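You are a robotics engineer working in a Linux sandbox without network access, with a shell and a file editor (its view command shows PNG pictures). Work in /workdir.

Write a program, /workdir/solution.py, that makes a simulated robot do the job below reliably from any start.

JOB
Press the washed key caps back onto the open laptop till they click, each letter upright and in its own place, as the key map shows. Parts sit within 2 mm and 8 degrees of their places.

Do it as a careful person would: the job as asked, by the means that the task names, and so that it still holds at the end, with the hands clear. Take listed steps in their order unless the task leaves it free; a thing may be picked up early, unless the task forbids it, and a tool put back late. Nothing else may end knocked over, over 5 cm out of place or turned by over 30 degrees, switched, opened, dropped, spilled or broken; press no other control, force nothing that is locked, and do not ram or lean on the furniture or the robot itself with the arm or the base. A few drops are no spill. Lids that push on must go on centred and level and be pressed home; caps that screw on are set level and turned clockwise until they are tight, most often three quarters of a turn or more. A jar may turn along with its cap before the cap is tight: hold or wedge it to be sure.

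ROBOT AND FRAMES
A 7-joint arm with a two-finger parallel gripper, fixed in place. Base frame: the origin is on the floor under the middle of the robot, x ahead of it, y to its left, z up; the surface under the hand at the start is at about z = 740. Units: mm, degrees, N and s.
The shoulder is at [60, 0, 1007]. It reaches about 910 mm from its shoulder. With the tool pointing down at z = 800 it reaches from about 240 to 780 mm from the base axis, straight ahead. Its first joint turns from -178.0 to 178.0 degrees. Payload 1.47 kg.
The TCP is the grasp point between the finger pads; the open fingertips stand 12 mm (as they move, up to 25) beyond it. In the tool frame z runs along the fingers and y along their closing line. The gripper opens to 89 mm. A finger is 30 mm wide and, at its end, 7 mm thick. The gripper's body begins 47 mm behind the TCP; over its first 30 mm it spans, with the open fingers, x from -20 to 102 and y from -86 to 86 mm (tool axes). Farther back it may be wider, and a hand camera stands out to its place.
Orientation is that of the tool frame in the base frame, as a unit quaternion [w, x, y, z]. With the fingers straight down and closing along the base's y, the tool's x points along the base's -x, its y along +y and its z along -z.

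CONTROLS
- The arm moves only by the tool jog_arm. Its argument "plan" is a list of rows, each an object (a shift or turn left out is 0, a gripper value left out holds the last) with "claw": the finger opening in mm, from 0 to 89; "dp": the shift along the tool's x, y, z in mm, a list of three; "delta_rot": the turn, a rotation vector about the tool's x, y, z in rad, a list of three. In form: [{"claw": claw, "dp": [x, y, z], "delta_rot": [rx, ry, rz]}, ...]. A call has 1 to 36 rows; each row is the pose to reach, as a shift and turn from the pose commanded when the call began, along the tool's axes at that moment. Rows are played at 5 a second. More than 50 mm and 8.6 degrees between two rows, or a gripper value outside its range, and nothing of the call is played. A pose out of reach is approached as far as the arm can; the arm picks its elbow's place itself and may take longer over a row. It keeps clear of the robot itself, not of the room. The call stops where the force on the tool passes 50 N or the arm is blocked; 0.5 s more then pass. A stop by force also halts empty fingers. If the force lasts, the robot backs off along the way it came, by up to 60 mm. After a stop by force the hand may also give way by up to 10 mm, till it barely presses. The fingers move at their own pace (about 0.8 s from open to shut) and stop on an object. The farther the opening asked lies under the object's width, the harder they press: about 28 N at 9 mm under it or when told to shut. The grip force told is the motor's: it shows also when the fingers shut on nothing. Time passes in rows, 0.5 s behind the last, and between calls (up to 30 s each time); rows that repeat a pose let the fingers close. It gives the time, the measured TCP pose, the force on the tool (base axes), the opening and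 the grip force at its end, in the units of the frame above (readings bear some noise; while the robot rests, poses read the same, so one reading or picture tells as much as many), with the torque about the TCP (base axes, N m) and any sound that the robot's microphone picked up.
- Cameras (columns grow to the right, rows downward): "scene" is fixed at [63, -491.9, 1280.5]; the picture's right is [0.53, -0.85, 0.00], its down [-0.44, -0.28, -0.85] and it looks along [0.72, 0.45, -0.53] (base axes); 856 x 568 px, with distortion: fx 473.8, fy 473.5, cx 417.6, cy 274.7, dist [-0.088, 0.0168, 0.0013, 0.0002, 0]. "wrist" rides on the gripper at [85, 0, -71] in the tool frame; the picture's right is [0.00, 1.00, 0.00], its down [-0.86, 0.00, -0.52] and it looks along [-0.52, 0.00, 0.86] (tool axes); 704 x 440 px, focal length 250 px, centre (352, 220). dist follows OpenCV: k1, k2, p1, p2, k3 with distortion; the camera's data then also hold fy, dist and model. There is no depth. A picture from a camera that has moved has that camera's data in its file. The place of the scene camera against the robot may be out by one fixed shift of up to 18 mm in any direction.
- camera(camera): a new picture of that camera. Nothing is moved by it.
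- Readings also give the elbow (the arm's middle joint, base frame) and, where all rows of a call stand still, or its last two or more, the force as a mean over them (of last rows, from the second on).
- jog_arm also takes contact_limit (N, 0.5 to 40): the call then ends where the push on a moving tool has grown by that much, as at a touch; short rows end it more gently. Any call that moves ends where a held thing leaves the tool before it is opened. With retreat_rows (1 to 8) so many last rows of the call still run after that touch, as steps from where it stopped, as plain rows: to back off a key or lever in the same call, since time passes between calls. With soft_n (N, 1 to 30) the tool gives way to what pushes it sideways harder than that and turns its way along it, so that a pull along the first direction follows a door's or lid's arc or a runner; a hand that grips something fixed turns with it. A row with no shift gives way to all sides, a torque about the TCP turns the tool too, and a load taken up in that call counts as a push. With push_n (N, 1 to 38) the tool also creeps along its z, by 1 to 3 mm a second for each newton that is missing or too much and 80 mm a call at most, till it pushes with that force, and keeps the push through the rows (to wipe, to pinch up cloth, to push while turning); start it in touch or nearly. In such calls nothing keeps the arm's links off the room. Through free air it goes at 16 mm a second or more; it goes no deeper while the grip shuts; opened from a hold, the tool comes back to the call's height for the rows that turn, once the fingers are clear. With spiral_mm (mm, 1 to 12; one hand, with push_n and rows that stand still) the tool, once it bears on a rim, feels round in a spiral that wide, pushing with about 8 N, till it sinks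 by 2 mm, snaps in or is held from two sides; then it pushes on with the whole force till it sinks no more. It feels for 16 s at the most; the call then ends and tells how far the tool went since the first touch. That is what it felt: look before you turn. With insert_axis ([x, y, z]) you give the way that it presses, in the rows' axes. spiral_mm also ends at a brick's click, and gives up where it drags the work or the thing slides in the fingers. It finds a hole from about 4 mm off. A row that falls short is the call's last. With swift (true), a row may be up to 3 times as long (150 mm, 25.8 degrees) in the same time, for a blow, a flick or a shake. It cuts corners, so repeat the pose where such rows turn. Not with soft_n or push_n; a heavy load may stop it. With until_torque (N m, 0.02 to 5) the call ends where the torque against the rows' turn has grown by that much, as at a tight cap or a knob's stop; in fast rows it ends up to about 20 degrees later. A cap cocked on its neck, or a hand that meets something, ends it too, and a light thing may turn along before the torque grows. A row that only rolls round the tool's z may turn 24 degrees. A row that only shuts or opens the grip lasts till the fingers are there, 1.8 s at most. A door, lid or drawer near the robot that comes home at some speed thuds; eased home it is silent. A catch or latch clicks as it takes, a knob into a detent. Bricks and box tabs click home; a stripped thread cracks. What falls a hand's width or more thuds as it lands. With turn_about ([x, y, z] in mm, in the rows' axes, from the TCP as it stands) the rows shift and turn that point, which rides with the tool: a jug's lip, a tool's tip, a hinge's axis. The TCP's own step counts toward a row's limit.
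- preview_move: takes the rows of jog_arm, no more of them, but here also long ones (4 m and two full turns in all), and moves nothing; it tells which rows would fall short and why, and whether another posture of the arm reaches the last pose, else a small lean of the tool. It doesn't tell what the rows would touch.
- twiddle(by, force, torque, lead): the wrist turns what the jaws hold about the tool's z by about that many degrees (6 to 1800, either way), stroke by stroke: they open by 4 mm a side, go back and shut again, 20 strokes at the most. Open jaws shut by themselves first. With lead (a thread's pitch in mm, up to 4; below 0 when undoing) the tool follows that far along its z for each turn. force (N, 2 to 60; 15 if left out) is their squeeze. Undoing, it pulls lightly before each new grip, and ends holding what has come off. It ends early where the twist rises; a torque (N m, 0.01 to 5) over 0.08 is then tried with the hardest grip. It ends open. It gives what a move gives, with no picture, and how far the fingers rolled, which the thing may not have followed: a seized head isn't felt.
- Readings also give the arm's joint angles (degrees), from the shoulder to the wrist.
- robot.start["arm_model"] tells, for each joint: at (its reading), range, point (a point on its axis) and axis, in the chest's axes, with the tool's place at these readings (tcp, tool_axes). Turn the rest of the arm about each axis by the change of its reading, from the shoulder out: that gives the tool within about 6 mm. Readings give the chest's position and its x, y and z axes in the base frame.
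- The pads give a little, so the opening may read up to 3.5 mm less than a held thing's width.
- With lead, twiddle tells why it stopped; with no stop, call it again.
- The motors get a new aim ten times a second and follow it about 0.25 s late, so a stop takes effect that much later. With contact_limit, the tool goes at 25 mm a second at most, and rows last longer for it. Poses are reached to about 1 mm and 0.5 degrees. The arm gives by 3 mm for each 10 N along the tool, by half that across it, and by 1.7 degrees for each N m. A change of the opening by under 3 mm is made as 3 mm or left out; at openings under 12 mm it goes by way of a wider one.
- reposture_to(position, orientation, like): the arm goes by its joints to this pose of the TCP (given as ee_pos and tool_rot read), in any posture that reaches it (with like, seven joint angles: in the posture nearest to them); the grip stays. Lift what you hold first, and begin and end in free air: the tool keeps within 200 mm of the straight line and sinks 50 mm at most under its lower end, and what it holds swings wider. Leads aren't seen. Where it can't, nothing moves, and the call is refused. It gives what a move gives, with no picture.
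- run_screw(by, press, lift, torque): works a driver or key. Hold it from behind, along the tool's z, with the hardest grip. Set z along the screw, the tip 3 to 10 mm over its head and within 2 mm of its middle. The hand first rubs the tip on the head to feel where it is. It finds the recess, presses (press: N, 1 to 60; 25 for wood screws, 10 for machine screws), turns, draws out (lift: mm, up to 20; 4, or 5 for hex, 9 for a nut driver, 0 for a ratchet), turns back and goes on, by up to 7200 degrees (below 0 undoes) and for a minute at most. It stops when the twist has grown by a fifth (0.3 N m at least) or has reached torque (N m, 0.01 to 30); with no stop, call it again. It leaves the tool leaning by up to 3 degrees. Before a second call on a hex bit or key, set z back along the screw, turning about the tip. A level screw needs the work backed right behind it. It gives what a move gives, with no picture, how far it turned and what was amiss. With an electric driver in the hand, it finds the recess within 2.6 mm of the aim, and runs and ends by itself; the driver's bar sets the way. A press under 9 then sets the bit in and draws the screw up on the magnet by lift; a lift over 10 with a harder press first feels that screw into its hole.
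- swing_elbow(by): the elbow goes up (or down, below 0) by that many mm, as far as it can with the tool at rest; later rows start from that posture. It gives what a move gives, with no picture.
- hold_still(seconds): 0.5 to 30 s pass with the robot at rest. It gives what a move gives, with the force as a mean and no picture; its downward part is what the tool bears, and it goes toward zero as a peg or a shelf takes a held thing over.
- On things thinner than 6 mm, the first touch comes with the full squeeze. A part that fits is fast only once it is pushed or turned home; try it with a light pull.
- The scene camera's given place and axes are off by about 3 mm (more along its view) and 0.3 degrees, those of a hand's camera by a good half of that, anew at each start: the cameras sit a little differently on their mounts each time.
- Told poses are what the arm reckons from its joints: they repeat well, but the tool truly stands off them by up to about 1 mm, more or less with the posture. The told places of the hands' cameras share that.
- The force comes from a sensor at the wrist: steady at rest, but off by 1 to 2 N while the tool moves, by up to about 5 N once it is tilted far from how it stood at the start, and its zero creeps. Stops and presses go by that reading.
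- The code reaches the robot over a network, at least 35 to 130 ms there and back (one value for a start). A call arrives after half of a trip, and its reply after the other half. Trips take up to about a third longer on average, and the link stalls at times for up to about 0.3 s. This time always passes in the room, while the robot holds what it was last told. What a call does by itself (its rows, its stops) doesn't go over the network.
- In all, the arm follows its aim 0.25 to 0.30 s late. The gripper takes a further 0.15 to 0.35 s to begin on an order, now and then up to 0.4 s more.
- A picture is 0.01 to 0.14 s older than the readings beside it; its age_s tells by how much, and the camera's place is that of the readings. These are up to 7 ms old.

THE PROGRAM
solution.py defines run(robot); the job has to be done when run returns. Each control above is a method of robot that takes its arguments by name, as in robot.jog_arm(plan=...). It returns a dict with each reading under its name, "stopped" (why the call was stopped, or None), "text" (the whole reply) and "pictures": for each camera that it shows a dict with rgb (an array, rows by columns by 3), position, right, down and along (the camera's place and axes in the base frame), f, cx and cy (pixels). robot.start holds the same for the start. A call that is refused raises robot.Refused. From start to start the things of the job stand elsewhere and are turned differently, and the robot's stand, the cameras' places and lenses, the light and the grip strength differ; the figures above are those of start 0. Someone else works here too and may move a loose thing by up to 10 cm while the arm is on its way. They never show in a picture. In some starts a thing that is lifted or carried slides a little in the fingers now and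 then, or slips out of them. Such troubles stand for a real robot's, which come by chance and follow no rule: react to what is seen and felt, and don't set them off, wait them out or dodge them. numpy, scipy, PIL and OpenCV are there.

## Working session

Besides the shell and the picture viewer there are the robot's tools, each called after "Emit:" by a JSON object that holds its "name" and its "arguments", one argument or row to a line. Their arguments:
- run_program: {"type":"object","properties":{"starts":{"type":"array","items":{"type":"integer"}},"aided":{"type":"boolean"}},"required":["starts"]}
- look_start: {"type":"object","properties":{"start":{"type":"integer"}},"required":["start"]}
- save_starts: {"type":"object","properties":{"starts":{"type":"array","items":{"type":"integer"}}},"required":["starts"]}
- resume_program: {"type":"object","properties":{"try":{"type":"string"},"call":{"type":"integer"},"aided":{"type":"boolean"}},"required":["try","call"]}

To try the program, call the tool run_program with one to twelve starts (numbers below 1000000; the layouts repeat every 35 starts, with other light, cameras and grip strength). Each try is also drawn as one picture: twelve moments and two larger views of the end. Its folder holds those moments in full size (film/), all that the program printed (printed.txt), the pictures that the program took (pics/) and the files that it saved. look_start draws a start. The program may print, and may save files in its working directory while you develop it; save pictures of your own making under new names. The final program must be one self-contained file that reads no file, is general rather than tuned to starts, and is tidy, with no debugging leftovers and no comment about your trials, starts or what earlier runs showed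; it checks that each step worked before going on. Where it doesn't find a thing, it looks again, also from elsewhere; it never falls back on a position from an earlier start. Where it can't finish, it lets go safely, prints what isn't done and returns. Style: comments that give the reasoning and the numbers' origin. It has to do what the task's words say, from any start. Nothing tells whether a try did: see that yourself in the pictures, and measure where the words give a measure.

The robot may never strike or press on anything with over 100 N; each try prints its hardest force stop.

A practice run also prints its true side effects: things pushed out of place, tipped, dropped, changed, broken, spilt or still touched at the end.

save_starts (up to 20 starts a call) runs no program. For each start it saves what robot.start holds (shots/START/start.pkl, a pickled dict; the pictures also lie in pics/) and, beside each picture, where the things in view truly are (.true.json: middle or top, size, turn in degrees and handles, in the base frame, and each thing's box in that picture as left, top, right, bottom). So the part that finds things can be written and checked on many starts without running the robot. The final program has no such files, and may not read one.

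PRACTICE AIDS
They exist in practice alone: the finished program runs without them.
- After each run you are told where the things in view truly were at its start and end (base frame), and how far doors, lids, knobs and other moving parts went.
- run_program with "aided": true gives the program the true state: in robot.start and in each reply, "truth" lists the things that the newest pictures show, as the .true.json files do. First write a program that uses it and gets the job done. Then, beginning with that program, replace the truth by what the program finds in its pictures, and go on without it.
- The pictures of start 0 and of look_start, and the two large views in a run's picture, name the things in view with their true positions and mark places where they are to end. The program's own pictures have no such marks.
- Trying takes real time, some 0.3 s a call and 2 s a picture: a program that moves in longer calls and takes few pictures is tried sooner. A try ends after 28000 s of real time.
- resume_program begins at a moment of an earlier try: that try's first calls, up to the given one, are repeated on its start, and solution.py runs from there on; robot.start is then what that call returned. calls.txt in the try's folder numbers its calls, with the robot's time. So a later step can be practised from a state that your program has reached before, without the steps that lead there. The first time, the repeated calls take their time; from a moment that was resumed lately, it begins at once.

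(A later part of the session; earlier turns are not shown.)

Emit:
{"name": "run_program", "arguments": {
  "starts": [124,125,126,127,128,129,130,131,132,133,134]
}}

```text
start 124: the program ran to its end; ended at 608 s after 481 calls; force stops 0; side effects: none; picture: runs/029_start124/film.png
truly, at the start (base frame, mm): key cap middle [615.0, 104.0, 757.0], turned -86.0 degrees; key cap middle [577.0, 64.0, 757.0], turned -86.0 degrees; key cap middle [617.0, 66.0, 757.0], turned -86.0 degrees; key cap middle [699.0, 34.0, 757.0], turned 4.0 degrees; key cap middle [697.0, 72.0, 757.0], turned -86.0 degrees; key cap middle [734.0, 112.0, 757.0], turned -86.0 degrees; key cap middle [694.0, 110.0, 757.0], turned -86.0 degrees; key cap middle [619.0, 29.0, 757.0], turned -86.0 degrees; key cap middle [657.0, 69.0, 757.0], turned 4.0 degrees; key cap middle [654.0, 107.0, 757.0], turned -86.0 degrees; key cap middle [580.0, 26.0, 757.0], turned -86.0 degrees; key cap middle [737.0, 74.0, 757.0], turned -176.0 degrees; key cap middle [575.0, 102.0, 757.0], turned 4.0 degrees; key cap middle [659.0, 31.0, 757.0], turned -176.0 degrees; key cap middle [739.0, 36.0, 757.0], turned -86.0 degrees; kit tray middle [605.0, 360.0, 757.0], turned -90.0 degrees
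truly, at the end (base frame, mm): key cap middle [632.0, -75.0, 760.0], turned -92.0 degrees; key cap middle [632.0, -94.0, 760.0], turned -89.0 degrees; key cap middle [632.0, -113.0, 760.0], turned -90.0 degrees; key cap middle [632.0, -132.0, 760.0], turned -91.0 degrees; key cap middle [632.0, -151.0, 760.0], turned -90.0 degrees; key cap middle [613.0, -80.0, 760.0], turned -90.0 degrees; key cap middle [613.0, -99.0, 760.0], turned -90.0 degrees; key cap middle [613.0, -118.0, 760.0], turned -90.0 degrees; key cap middle [613.0, -137.0, 760.0], turned -90.0 degrees; key cap middle [613.0, -156.0, 760.0], turned -90.0 degrees; key cap middle [594.0, -90.0, 760.0], turned -89.0 degrees; key cap middle [594.0, -109.0, 760.0], turned -90.0 degrees; key cap middle [594.0, -128.0, 760.0], turned -90.0 degrees; key cap middle [594.0, -147.0, 760.0], turned -91.0 degrees; key cap middle [594.0, -166.0, 760.0], turned -90.0 degrees; open laptop middle [651.0, -175.0, 814.0], turned -90.0 degrees
All caps have clicked into their places.

start 125: the program ran to its end; ended at 574 s after 478 calls; force stops 0; side effects: none; picture: runs/029_start125/film.png
truly, at the start (base frame, mm): key cap middle [564.0, 47.0, 757.0], turned -83.0 degrees; key cap middle [529.0, 5.0, 757.0], turned -83.0 degrees; key cap middle [569.0, 10.0, 757.0], turned -83.0 degrees; key cap middle [653.0, -18.0, 757.0], turned 7.0 degrees; key cap middle [648.0, 20.0, 757.0], turned -83.0 degrees; key cap middle [683.0, 63.0, 757.0], turned -83.0 degrees; key cap middle [643.0, 57.0, 757.0], turned -83.0 degrees; key cap middle [574.0, -28.0, 757.0], turned -83.0 degrees; key cap middle [609.0, 15.0, 757.0], turned 7.0 degrees; key cap middle [604.0, 52.0, 757.0], turned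 -83.0 degrees; key cap middle [534.0, -33.0, 757.0], turned -83.0 degrees; key cap middle [688.0, 25.0, 757.0], turned -173.0 degrees; key cap middle [524.0, 42.0, 757.0], turned 7.0 degrees; key cap middle [613.0, -23.0, 757.0], turned -173.0 degrees; key cap middle [693.0, -13.0, 757.0], turned -83.0 degrees; white drying board middle [609.0, 15.0, 749.0], turned -83.0 degrees
truly, at the end (base frame, mm): key cap middle [632.0, -175.0, 760.0], turned -90.0 degrees; key cap middle [632.0, -194.0, 760.0], turned -89.0 degrees; key cap middle [632.0, -213.0, 760.0], turned -90.0 degrees; key cap middle [632.0, -232.0, 760.0], turned -88.0 degrees; key cap middle [632.0, -251.0, 760.0], turned -90.0 degrees; key cap middle [613.0, -180.0, 760.0], turned -89.0 degrees; key cap middle [613.0, -199.0, 760.0], turned -90.0 degrees; key cap middle [613.0, -218.0, 760.0], turned -89.0 degrees; key cap middle [613.0, -237.0, 760.0], turned -92.0 degrees; key cap middle [613.0, -256.0, 760.0], turned -92.0 degrees; key cap middle [594.0, -190.0, 760.0], turned -89.0 degrees; key cap middle [594.0, -209.0, 760.0], turned -90.0 degrees; key cap middle [594.0, -228.0, 760.0], turned -90.0 degrees; key cap middle [594.0, -247.0, 760.0], turned -90.0 degrees; key cap middle [594.0, -266.0, 760.0], turned -92.0 degrees; open laptop middle [651.0, -275.0, 814.0], turned -90.0 degrees
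All caps have clicked into their places.

start 126: the program ran to its end; ended at 593 s after 481 calls; force stops 0; side effects: none; picture: runs/029_start126/film.png
truly, at the start (base frame, mm): key cap middle [430.0, 453.0, 757.0], turned -55.0 degrees; key cap middle [419.0, 399.0, 757.0], turned -55.0 degrees; key cap middle [452.0, 422.0, 757.0], turned -55.0 degrees; key cap middle [539.0, 437.0, 757.0], turned 35.0 degrees; key cap middle [517.0, 468.0, 757.0], turned -55.0 degrees; key cap middle [528.0, 523.0, 757.0], turned -55.0 degrees; key cap middle [495.0, 499.0, 757.0], turned -55.0 degrees; key cap middle [474.0, 391.0, 757.0], turned -55.0 degrees; key cap middle [485.0, 445.0, 757.0], turned 35.0 degrees; key cap middle [463.0, 476.0, 757.0], turned -55.0 degrees; key cap middle [441.0, 368.0, 757.0], turned -55.0 degrees; key cap middle [550.0, 492.0, 757.0], turned -145.0 degrees; key cap middle [397.0, 430.0, 757.0], turned 35.0 degrees; key cap middle [506.0, 414.0, 757.0], turned -145.0 degrees; key cap middle [572.0, 461.0, 757.0], turned -55.0 degrees; kit tray middle [244.0, 541.0, 757.0], turned -45.0 degrees
truly, at the end (base frame, mm): key cap middle [571.0, 253.0, 760.0], turned -44.0 degrees; key cap middle [584.0, 239.0, 760.0], turned -45.0 degrees; key cap middle [598.0, 226.0, 760.0], turned -46.0 degrees; key cap middle [611.0, 212.0, 760.0], turned -46.0 degrees; key cap middle [625.0, 199.0, 760.0], turned -44.0 degrees; key cap middle [561.0, 236.0, 760.0], turned -44.0 degrees; key cap middle [574.0, 222.0, 760.0], turned -44.0 degrees; key cap middle [588.0, 209.0, 760.0], turned -47.0 degrees; key cap middle [601.0, 195.0, 760.0], turned -47.0 degrees; key cap middle [614.0, 182.0, 760.0], turned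 -46.0 degrees; key cap middle [554.0, 216.0, 760.0], turned -45.0 degrees; key cap middle [567.0, 202.0, 760.0], turned -46.0 degrees; key cap middle [581.0, 189.0, 760.0], turned -45.0 degrees; key cap middle [594.0, 175.0, 760.0], turned -45.0 degrees; key cap middle [608.0, 162.0, 760.0], turned -45.0 degrees; open laptop middle [655.0, 195.0, 814.0], turned -45.0 degrees
All caps have clicked into their places.

start 127: the program ran to its end; ended at 591 s after 481 calls; force stops 0; side effects: none; picture: runs/029_start127/film.png
truly, at the start (base frame, mm): key cap middle [606.0, 80.0, 757.0], turned -104.0 degrees; key cap middle [559.0, 52.0, 757.0], turned -104.0 degrees; key cap middle [597.0, 43.0, 757.0], turned -104.0 degrees; key cap middle [666.0, -13.0, 757.0], turned -14.0 degrees; key cap middle [675.0, 24.0, 757.0], turned -104.0 degrees; key cap middle [723.0, 51.0, 757.0], turned -104.0 degrees; key cap middle [684.0, 61.0, 757.0], turned -104.0 degrees; key cap middle [588.0, 6.0, 757.0], turned -104.0 degrees; key cap middle [636.0, 33.0, 757.0], turned -14.0 degrees; key cap middle [645.0, 70.0, 757.0], turned -104.0 degrees; key cap middle [549.0, 15.0, 757.0], turned -104.0 degrees; key cap middle [714.0, 14.0, 757.0], turned 166.0 degrees; key cap middle [568.0, 89.0, 757.0], turned -14.0 degrees; key cap middle [627.0, -4.0, 757.0], turned 166.0 degrees; key cap middle [705.0, -23.0, 757.0], turned -104.0 degrees; white drying board middle [636.0, 33.0, 749.0], turned -104.0 degrees
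truly, at the end (base frame, mm): key cap middle [732.0, -125.0, 760.0], turned -90.0 degrees; key cap middle [732.0, -144.0, 760.0], turned -91.0 degrees; key cap middle [732.0, -163.0, 760.0], turned -90.0 degrees; key cap middle [732.0, -182.0, 760.0], turned -90.0 degrees; key cap middle [732.0, -201.0, 760.0], turned -90.0 degrees; key cap middle [713.0, -130.0, 760.0], turned -90.0 degrees; key cap middle [713.0, -149.0, 760.0], turned -90.0 degrees; key cap middle [713.0, -168.0, 760.0], turned -92.0 degrees; key cap middle [713.0, -187.0, 760.0], turned -89.0 degrees; key cap middle [713.0, -206.0, 760.0], turned -90.0 degrees; key cap middle [694.0, -140.0, 760.0], turned -91.0 degrees; key cap middle [694.0, -159.0, 760.0], turned -89.0 degrees; key cap middle [694.0, -178.0, 760.0], turned -90.0 degrees; key cap middle [694.0, -197.0, 760.0], turned -89.0 degrees; key cap middle [694.0, -216.0, 760.0], turned -89.0 degrees; open laptop middle [751.0, -225.0, 814.0], turned -90.0 degrees
All caps have clicked into their places.

start 128: the program ran to its end; ended at 637 s after 530 calls; force stops 0; side effects: none; picture: runs/029_start128/film.png
truly, at the start (base frame, mm): key cap middle [643.0, 12.0, 757.0], turned -71.0 degrees; key cap middle [618.0, -37.0, 757.0], turned -71.0 degrees; key cap middle [656.0, -24.0, 757.0], turned -71.0 degrees; key cap middle [744.0, -33.0, 757.0], turned 19.0 degrees; key cap middle [731.0, 3.0, 757.0], turned -71.0 degrees; key cap middle [757.0, 52.0, 757.0], turned -71.0 degrees; key cap middle [719.0, 39.0, 757.0], turned -71.0 degrees; key cap middle [669.0, -60.0, 757.0], turned -71.0 degrees; key cap middle [694.0, -10.0, 757.0], turned 19.0 degrees; key cap middle [681.0, 25.0, 757.0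], turned -71.0 degrees; key cap middle [631.0, -73.0, 757.0], turned -71.0 degrees; key cap middle [769.0, 16.0, 757.0], turned -161.0 degrees; key cap middle [606.0, -1.0, 757.0], turned 19.0 degrees; key cap middle [706.0, -46.0, 757.0], turned -161.0 degrees; key cap middle [782.0, -20.0, 757.0], turned -71.0 degrees; white drying board middle [694.0, -10.0, 749.0], turned -71.0 degrees
truly, at the end (base frame, mm): key cap middle [732.0, -175.0, 760.0], turned -90.0 degrees; key cap middle [732.0, -194.0, 760.0], turned -90.0 degrees; key cap middle [732.0, -213.0, 760.0], turned -90.0 degrees; key cap middle [732.0, -232.0, 760.0], turned -88.0 degrees; key cap middle [732.0, -251.0, 760.0], turned -90.0 degrees; key cap middle [713.0, -180.0, 760.0], turned -90.0 degrees; key cap middle [713.0, -199.0, 760.0], turned -90.0 degrees; key cap middle [713.0, -218.0, 760.0], turned -90.0 degrees; key cap middle [713.0, -237.0, 760.0], turned -90.0 degrees; key cap middle [713.0, -256.0, 760.0], turned -90.0 degrees; key cap middle [694.0, -190.0, 760.0], turned -90.0 degrees; key cap middle [694.0, -209.0, 760.0], turned -90.0 degrees; key cap middle [694.0, -228.0, 760.0], turned -90.0 degrees; key cap middle [694.0, -247.0, 760.0], turned -90.0 degrees; key cap middle [694.0, -266.0, 760.0], turned -91.0 degrees; open laptop middle [751.0, -275.0, 814.0], turned -90.0 degrees
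All caps have clicked into their places.

start 129: the program ran to its end; ended at 578 s after 476 calls; force stops 0; side effects: none; picture: runs/029_start129/film.png
truly, at the start (base frame, mm): key cap middle [706.0, -11.0, 757.0], turned -104.0 degrees; key cap middle [658.0, -38.0, 757.0], turned -104.0 degrees; key cap middle [697.0, -48.0, 757.0], turned -104.0 degrees; key cap middle [766.0, -104.0, 757.0], turned -14.0 degrees; key cap middle [774.0, -67.0, 757.0], turned -104.0 degrees; key cap middle [822.0, -39.0, 757.0], turned -104.0 degrees; key cap middle [783.0, -30.0, 757.0], turned -104.0 degrees; key cap middle [688.0, -85.0, 757.0], turned -104.0 degrees; key cap middle [736.0, -57.0, 757.0], turned -14.0 degrees; key cap middle [744.0, -20.0, 757.0], turned -104.0 degrees; key cap middle [649.0, -75.0, 757.0], turned -104.0 degrees; key cap middle [813.0, -76.0, 757.0], turned 166.0 degrees; key cap middle [667.0, -2.0, 757.0], turned -14.0 degrees; key cap middle [727.0, -94.0, 757.0], turned 166.0 degrees; key cap middle [804.0, -113.0, 757.0], turned -104.0 degrees; kit tray middle [655.0, 210.0, 757.0], turned -90.0 degrees
truly, at the end (base frame, mm): key cap middle [682.0, -225.0, 760.0], turned -90.0 degrees; key cap middle [682.0, -244.0, 760.0], turned -91.0 degrees; key cap middle [682.0, -263.0, 760.0], turned -90.0 degrees; key cap middle [682.0, -282.0, 760.0], turned -91.0 degrees; key cap middle [682.0, -301.0, 760.0], turned -91.0 degrees; key cap middle [663.0, -230.0, 760.0], turned -90.0 degrees; key cap middle [663.0, -249.0, 760.0], turned -90.0 degrees; key cap middle [663.0, -268.0, 760.0], turned -89.0 degrees; key cap middle [663.0, -287.0, 760.0], turned -90.0 degrees; key cap middle [663.0,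 -306.0, 760.0], turned -92.0 degrees; key cap middle [644.0, -240.0, 760.0], turned -89.0 degrees; key cap middle [644.0, -259.0, 760.0], turned -90.0 degrees; key cap middle [644.0, -278.0, 760.0], turned -91.0 degrees; key cap middle [644.0, -297.0, 760.0], turned -89.0 degrees; key cap middle [644.0, -316.0, 760.0], turned -89.0 degrees; open laptop middle [701.0, -325.0, 814.0], turned -90.0 degrees
All caps have clicked into their places.

start 130: the program ran to its end; ended at 606 s after 480 calls; force stops 0; side effects: none; picture: runs/029_start130/film.png
truly, at the start (base frame, mm): key cap middle [556.0, 166.0, 757.0], turned -91.0 degrees; key cap middle [515.0, 129.0, 757.0], turned -91.0 degrees; key cap middle [555.0, 128.0, 757.0], turned -91.0 degrees; key cap middle [635.0, 89.0, 757.0], turned -1.0 degrees; key cap middle [635.0, 127.0, 757.0], turned -91.0 degrees; key cap middle [676.0, 164.0, 757.0], turned -91.0 degrees; key cap middle [636.0, 164.0, 757.0], turned -91.0 degrees; key cap middle [555.0, 90.0, 757.0], turned -91.0 degrees; key cap middle [595.0, 127.0, 757.0], turned -1.0 degrees; key cap middle [596.0, 165.0, 757.0], turned -91.0 degrees; key cap middle [515.0, 91.0, 757.0], turned -91.0 degrees; key cap middle [675.0, 126.0, 757.0], turned 179.0 degrees; key cap middle [516.0, 167.0, 757.0], turned -1.0 degrees; key cap middle [595.0, 89.0, 757.0], turned 179.0 degrees; key cap middle [675.0, 88.0, 757.0], turned -91.0 degrees; white drying board middle [595.0, 127.0, 749.0], turned -91.0 degrees
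truly, at the end (base frame, mm): key cap middle [632.0, -75.0, 760.0], turned -90.0 degrees; key cap middle [632.0, -94.0, 760.0], turned -90.0 degrees; key cap middle [632.0, -113.0, 760.0], turned -90.0 degrees; key cap middle [632.0, -132.0, 760.0], turned -90.0 degrees; key cap middle [632.0, -151.0, 760.0], turned -90.0 degrees; key cap middle [613.0, -80.0, 760.0], turned -90.0 degrees; key cap middle [613.0, -99.0, 760.0], turned -90.0 degrees; key cap middle [613.0, -118.0, 760.0], turned -90.0 degrees; key cap middle [613.0, -137.0, 760.0], turned -91.0 degrees; key cap middle [613.0, -156.0, 760.0], turned -90.0 degrees; key cap middle [594.0, -90.0, 760.0], turned -90.0 degrees; key cap middle [594.0, -109.0, 760.0], turned -90.0 degrees; key cap middle [594.0, -128.0, 760.0], turned -92.0 degrees; key cap middle [594.0, -147.0, 760.0], turned -89.0 degrees; key cap middle [594.0, -166.0, 760.0], turned -89.0 degrees; open laptop middle [651.0, -175.0, 814.0], turned -90.0 degrees
All caps have clicked into their places.

start 131: the program ran to its end; ended at 593 s after 471 calls; force stops 0; side effects: none; picture: runs/029_start131/film.png
truly, at the start (base frame, mm): key cap middle [587.0, 176.0, 757.0], turned -78.0 degrees; key cap middle [555.0, 131.0, 757.0], turned -78.0 degrees; key cap middle [594.0, 139.0, 757.0], turned -78.0 degrees; key cap middle [680.0, 117.0, 757.0], turned 12.0 degrees; key cap middle [673.0, 155.0, 757.0], turned -78.0 degrees; key cap middle [704.0, 200.0, 757.0], turned -78.0 degrees; key cap middle [665.0, 192.0, 757.0], turned -78.0 degrees; key cap middle [602.0, 101.0, 757.0], turned -78.0 degrees; key cap middle [634.0, 147.0, 757.0], turned 12.0 degrees; key cap middle [626.0, 184.0, 757.0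], turned -78.0 degrees; key cap middle [563.0, 93.0, 757.0], turned -78.0 degrees; key cap middle [712.0, 163.0, 757.0], turned -168.0 degrees; key cap middle [548.0, 168.0, 757.0], turned 12.0 degrees; key cap middle [641.0, 109.0, 757.0], turned -168.0 degrees; key cap middle [720.0, 125.0, 757.0], turned -78.0 degrees
truly, at the end (base frame, mm): key cap middle [732.0, -25.0, 760.0], turned -91.0 degrees; key cap middle [732.0, -44.0, 760.0], turned -90.0 degrees; key cap middle [732.0, -63.0, 760.0], turned -91.0 degrees; key cap middle [732.0, -82.0, 760.0], turned -90.0 degrees; key cap middle [732.0, -101.0, 760.0], turned -91.0 degrees; key cap middle [713.0, -30.0, 760.0], turned -90.0 degrees; key cap middle [713.0, -49.0, 760.0], turned -90.0 degrees; key cap middle [713.0, -68.0, 760.0], turned -91.0 degrees; key cap middle [713.0, -87.0, 760.0], turned -90.0 degrees; key cap middle [713.0, -106.0, 760.0], turned -88.0 degrees; key cap middle [694.0, -40.0, 760.0], turned -90.0 degrees; key cap middle [694.0, -59.0, 760.0], turned -89.0 degrees; key cap middle [694.0, -78.0, 760.0], turned -91.0 degrees; key cap middle [694.0, -97.0, 760.0], turned -88.0 degrees; key cap middle [694.0, -116.0, 760.0], turned -91.0 degrees; open laptop middle [751.0, -125.0, 814.0], turned -90.0 degrees
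All caps have clicked into their places.

start 132: the program ran to its end; ended at 595 s after 481 calls; force stops 0; side effects: none; picture: runs/029_start132/film.png
truly, at the start (base frame, mm): key cap middle [510.0, 184.0, 757.0], turned -89.0 degrees; key cap middle [470.0, 146.0, 757.0], turned -89.0 degrees; key cap middle [510.0, 146.0, 757.0], turned -89.0 degrees; key cap middle [591.0, 109.0, 757.0], turned 1.0 degrees; key cap middle [590.0, 147.0, 757.0], turned -89.0 degrees; key cap middle [630.0, 185.0, 757.0], turned -89.0 degrees; key cap middle [590.0, 185.0, 757.0], turned -89.0 degrees; key cap middle [511.0, 108.0, 757.0], turned -89.0 degrees; key cap middle [550.0, 146.0, 757.0], turned 1.0 degrees; key cap middle [550.0, 184.0, 757.0], turned -89.0 degrees; key cap middle [471.0, 108.0, 757.0], turned -89.0 degrees; key cap middle [630.0, 147.0, 757.0], turned -179.0 degrees; key cap middle [470.0, 184.0, 757.0], turned 1.0 degrees; key cap middle [551.0, 108.0, 757.0], turned -179.0 degrees; key cap middle [631.0, 109.0, 757.0], turned -89.0 degrees; white drying board middle [550.0, 146.0, 749.0], turned -89.0 degrees
truly, at the end (base frame, mm): key cap middle [632.0, -25.0, 760.0], turned -88.0 degrees; key cap middle [632.0, -44.0, 760.0], turned -88.0 degrees; key cap middle [632.0, -63.0, 760.0], turned -90.0 degrees; key cap middle [632.0, -82.0, 760.0], turned -90.0 degrees; key cap middle [632.0, -101.0, 760.0], turned -88.0 degrees; key cap middle [613.0, -30.0, 760.0], turned -91.0 degrees; key cap middle [613.0, -49.0, 760.0], turned -92.0 degrees; key cap middle [613.0, -68.0, 760.0], turned -88.0 degrees; key cap middle [613.0, -87.0, 760.0], turned -91.0 degrees; key cap middle [613.0, -106.0, 760.0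], turned -89.0 degrees; key cap middle [594.0, -40.0, 760.0], turned -90.0 degrees; key cap middle [594.0, -59.0, 760.0], turned -90.0 degrees; key cap middle [594.0, -78.0, 760.0], turned -92.0 degrees; key cap middle [594.0, -97.0, 760.0], turned -90.0 degrees; key cap middle [594.0, -116.0, 760.0], turned -91.0 degrees; open laptop middle [651.0, -125.0, 814.0], turned -90.0 degrees
All caps have clicked into their places.

start 133: the program ran to its end; ended at 656 s after 532 calls; force stops 0; side effects: none; picture: runs/029_start133/film.png
truly, at the start (base frame, mm): key cap middle [585.0, 106.0, 757.0], turned -117.0 degrees; key cap middle [533.0, 90.0, 757.0], turned -117.0 degrees; key cap middle [568.0, 72.0, 757.0], turned -117.0 degrees; key cap middle [622.0, 2.0, 757.0], turned -27.0 degrees; key cap middle [640.0, 36.0, 757.0], turned -117.0 degrees; key cap middle [692.0, 51.0, 757.0], turned -117.0 degrees; key cap middle [657.0, 70.0, 757.0], turned -117.0 degrees; key cap middle [551.0, 38.0, 757.0], turned -117.0 degrees; key cap middle [604.0, 54.0, 757.0], turned -27.0 degrees; key cap middle [621.0, 88.0, 757.0], turned -117.0 degrees; key cap middle [515.0, 56.0, 757.0], turned -117.0 degrees; key cap middle [675.0, 18.0, 757.0], turned 153.0 degrees; key cap middle [550.0, 124.0, 757.0], turned -27.0 degrees; key cap middle [587.0, 20.0, 757.0], turned 153.0 degrees; key cap middle [658.0, -16.0, 757.0], turned -117.0 degrees; white drying board middle [604.0, 54.0, 749.0], turned -117.0 degrees
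truly, at the end (base frame, mm): key cap middle [682.0, -125.0, 760.0], turned -92.0 degrees; key cap middle [682.0, -144.0, 760.0], turned -90.0 degrees; key cap middle [682.0, -163.0, 760.0], turned -92.0 degrees; key cap middle [682.0, -182.0, 760.0], turned -89.0 degrees; key cap middle [682.0, -201.0, 760.0], turned -90.0 degrees; key cap middle [663.0, -130.0, 760.0], turned -92.0 degrees; key cap middle [663.0, -149.0, 760.0], turned -90.0 degrees; key cap middle [663.0, -168.0, 760.0], turned -91.0 degrees; key cap middle [663.0, -187.0, 760.0], turned -87.0 degrees; key cap middle [663.0, -206.0, 760.0], turned -91.0 degrees; key cap middle [644.0, -140.0, 760.0], turned -90.0 degrees; key cap middle [644.0, -159.0, 760.0], turned -90.0 degrees; key cap middle [644.0, -178.0, 760.0], turned -90.0 degrees; key cap middle [644.0, -197.0, 760.0], turned -89.0 degrees; key cap middle [644.0, -216.0, 760.0], turned -90.0 degrees; open laptop middle [701.0, -225.0, 814.0], turned -90.0 degrees
All caps have clicked into their places.

start 134: the program ran to its end; ended at 575 s after 483 calls; force stops 0; side effects: none; picture: runs/029_start134/film.png
truly, at the start (base frame, mm): key cap middle [525.0, 47.0, 757.0], turned -77.0 degrees; key cap middle [495.0, 1.0, 757.0], turned -77.0 degrees; key cap middle [533.0, 10.0, 757.0], turned -77.0 degrees; key cap middle [620.0, -9.0, 757.0], turned 13.0 degrees; key cap middle [611.0, 28.0, 757.0], turned -77.0 degrees; key cap middle [642.0, 74.0, 757.0], turned -77.0 degrees; key cap middle [603.0, 65.0, 757.0], turned -77.0 degrees; key cap middle [542.0, -27.0, 757.0], turned -77.0 degrees; key cap middle [572.0, 19.0, 757.0], turned 13.0 degrees; key cap middle [564.0, 56.0, 757.0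], turned -77.0 degrees; key cap middle [503.0, -36.0, 757.0], turned -77.0 degrees; key cap middle [650.0, 37.0, 757.0], turned -167.0 degrees; key cap middle [486.0, 38.0, 757.0], turned 13.0 degrees; key cap middle [581.0, -18.0, 757.0], turned -167.0 degrees; key cap middle [659.0, 0.0, 757.0], turned -77.0 degrees; white drying board middle [572.0, 19.0, 749.0], turned -77.0 degrees
truly, at the end (base frame, mm): key cap middle [582.0, -175.0, 760.0], turned -89.0 degrees; key cap middle [582.0, -194.0, 760.0], turned -89.0 degrees; key cap middle [582.0, -213.0, 760.0], turned -91.0 degrees; key cap middle [582.0, -232.0, 760.0], turned -90.0 degrees; key cap middle [582.0, -251.0, 760.0], turned -90.0 degrees; key cap middle [563.0, -180.0, 760.0], turned -90.0 degrees; key cap middle [563.0, -199.0, 760.0], turned -90.0 degrees; key cap middle [563.0, -218.0, 760.0], turned -89.0 degrees; key cap middle [563.0, -237.0, 760.0], turned -88.0 degrees; key cap middle [563.0, -256.0, 760.0], turned -92.0 degrees; key cap middle [544.0, -190.0, 760.0], turned -90.0 degrees; key cap middle [544.0, -209.0, 760.0], turned -89.0 degrees; key cap middle [544.0, -228.0, 760.0], turned -89.0 degrees; key cap middle [544.0, -247.0, 760.0], turned -91.0 degrees; key cap middle [544.0, -266.0, 760.0], turned -89.0 degrees; open laptop middle [601.0, -275.0, 814.0], turned -90.0 degrees
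All caps have clicked into their places.
```

```bash
cd /workdir && cmp solution.py dev/final_v5.py && echo same && python3 -m py_compile solution.py && wc -l solution.py && grep -n -i -E "DBG|truth|open\(|pickle|imwrite|imread" solution.py; ls runs | tail -40
```

```text
same
1493 solution.py
026_start60
026_start62
026_start63
026_start64
026_start65
027_start100
027_start101
027_start102
027_start103
027_start104
027_start105
027_start106
027_start107
027_start108
027_start109
027_start110
027_start111
028_start112
028_start113
028_start114
028_start115
028_start116
028_start117
028_start118
028_start119
028_start120
028_start121
028_start122
028_start123
029_start124
029_start125
029_start126
029_start127
029_start128
029_start129
029_start130
029_start131
029_start132
029_start133
029_start134
```

```bash
cd /workdir/runs && for d in 027_* 028_* 029_*; do echo "$d calls=$(wc -l < $d/calls.txt) printed=$(wc -l < $d/printed.txt)"; done; for d in 029_start128 029_start133 029_start127 027_start107; do echo "== $d"; cat $d/printed.txt | head -40; done
```

```text
027_start100 calls=475 printed=1
027_start101 calls=473 printed=1
027_start102 calls=473 printed=1
027_start103 calls=466 printed=1
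027_start104 calls=474 printed=1
027_start105 calls=476 printed=1
027_start106 calls=472 printed=1
027_start107 calls=746 printed=3
027_start108 calls=476 printed=1
027_start109 calls=475 printed=1
027_start110 calls=475 printed=1
027_start111 calls=476 printed=1
028_start112 calls=477 printed=1
028_start113 calls=474 printed=1
028_start114 calls=477 printed=1
028_start115 calls=476 printed=1
028_start116 calls=473 printed=1
028_start117 calls=475 printed=1
028_start118 calls=474 printed=1
028_start119 calls=472 printed=1
028_start120 calls=470 printed=1
028_start121 calls=478 printed=1
028_start122 calls=473 printed=1
028_start123 calls=482 printed=1
029_start124 calls=481 printed=1
029_start125 calls=478 printed=1
029_start126 calls=481 printed=1
029_start127 calls=481 printed=1
029_start128 calls=530 printed=1
029_start129 calls=476 printed=1
029_start130 calls=480 printed=1
029_start131 calls=471 printed=1
029_start132 calls=481 printed=1
029_start133 calls=532 printed=1
029_start134 calls=483 printed=1
== 029_start128
All caps have clicked into their places.
== 029_start133
All caps have clicked into their places.
== 029_start127
All caps have clicked into their places.
== 027_start107
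Cap W: stopped in row 5: the held thing left the tool.
Cap T: stopped in row 15: the held thing left the tool.
All caps have clicked into their places.
```

```bash
cd /workdir/runs && ls 029_start128; head -c 2500 029_start128/calls.txt; for d in 029_start127 029_start128 029_start133; do echo; echo "== $d"; awk '{for(i=1;i<=NF;i++) if($i ~ /^(jog_arm|camera|hold_still|preview_move|reposture_to|swing_elbow|twiddle)/){split($i,a,"("); c[a[1]]++; break}} END{for(k in c) print k, c[k]}' $d/calls.txt; done
```

```text
calls.txt
film
film.png
pics
printed.txt
solution.py
1 1.4 s jog_arm
2 4.8 s jog_arm
3 5.8 s hold_still
4 5.9 s camera
5 7.4 s swing_elbow
6 7.5 s preview_move
7 10.3 s jog_arm
8 11.3 s hold_still
9 11.4 s camera
10 13.5 s jog_arm
11 14.8 s swing_elbow
12 14.9 s preview_move
13 16.9 s jog_arm
14 20.3 s jog_arm
15 21.3 s jog_arm
16 22.5 s jog_arm
17 23.5 s swing_elbow
18 23.5 s preview_move
19 26.7 s jog_arm
20 27.8 s hold_still
21 28.0 s camera
22 29.3 s swing_elbow
23 29.3 s preview_move
24 32.3 s jog_arm
25 33.3 s hold_still
26 33.4 s camera
27 34.5 s swing_elbow
28 34.5 s preview_move
29 37.5 s jog_arm
30 38.5 s hold_still
31 38.6 s camera
32 39.9 s swing_elbow
33 39.9 s preview_move
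34 41.1 s jog_arm
35 42.2 s hold_still
36 42.2 s camera
37 43.2 s swing_elbow
38 43.3 s preview_move
39 44.8 s jog_arm
40 45.9 s hold_still
41 45.9 s camera
42 47.1 s swing_elbow
43 47.2 s preview_move
44 48.6 s jog_arm
45 49.6 s hold_still
46 49.7 s camera
47 50.8 s jog_arm
48 51.8 s hold_still
49 51.9 s camera
50 53.0 s swing_elbow
51 53.1 s preview_move
52 54.5 s jog_arm
53 55.5 s hold_still
54 55.5 s camera
55 56.8 s jog_arm
56 57.8 s hold_still
57 57.8 s camera
58 66.9 s jog_arm
59 68.0 s swing_elbow
60 68.1 s preview_move
61 69.5 s jog_arm
62 70.5 s hold_still
63 70.6 s camera
64 72.1 s jog_arm
65 73.7 s jog_arm
66 75.5 s jog_arm
67 76.7 s jog_arm
68 80.0 s jog_arm
69 81.1 s hold_still
70 81.2 s camera
71 82.5 s jog_arm
72 84.0 s jog_arm
73 85.6 s jog_arm
74 86.6 s jog_arm
75 87.6 s hold_still
76 87.7 s camera
77 89.0 s swing_elbow
78 89.1 s preview_move
79 90.3 s jog_arm
80 91.7 s jog_arm
81 95.2 s jog_arm
82 96.0 s jog_arm
83 97.2 s swing_elbow
84 97.3 s preview_move
85 98.4 s jog_arm
86 99.5 s hold_still
87 99.5 s camera
88 102.1 s jog_arm
89 103.1 s swing_elbow
90 103.2 s preview_move
91 106.9 s jog_arm
92 108.1 s hold_still
93 108.1 s camera
94 109.6 s jog_arm
95 111.2 s jog_arm
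96 112.8 s jog_arm
97 113.9 s jog_arm
98 117.5 s jog_arm
99 118.6 s hold_still
100 118.6 s camera
101 119.9 s jog_arm
102 120.9 s jog_arm
103 122.5 s jog_arm
104 123.8 s jog_arm
105 124.8 s jog_arm
106 125.9 s hold_still
107 125.9 s camera
108 127.5 s swing_elbow
109 127.5 s preview_move
110 128.7 s jog_arm
111 129.9 s jog_arm
112 133.5 s jog_arm
113 134.2 s jog_arm
114 135.2 s swing_elbow
115 135.3 s preview_move
116 136.6 s jog_arm
117 137.7 s hold_still
118 137.7 s camera
119 139.8 s jog_arm
120 140.8 s swing_elbow
121 140.9 s preview_move
122 142.7 s jog_arm
123 143.7 s hold_still
124 143.8 s camera
125 145.3 s jog_arm
126 146.9 s jog_a
== 029_start127
camera 70
jog_arm 284
preview_move 54
hold_still 70
swing_elbow 3

== 029_start128
camera 71
preview_move 54
jog_arm 280
swing_elbow 54
hold_still 71

== 029_start133
camera 72
preview_move 55
jog_arm 278
swing_elbow 55
hold_still 72
```

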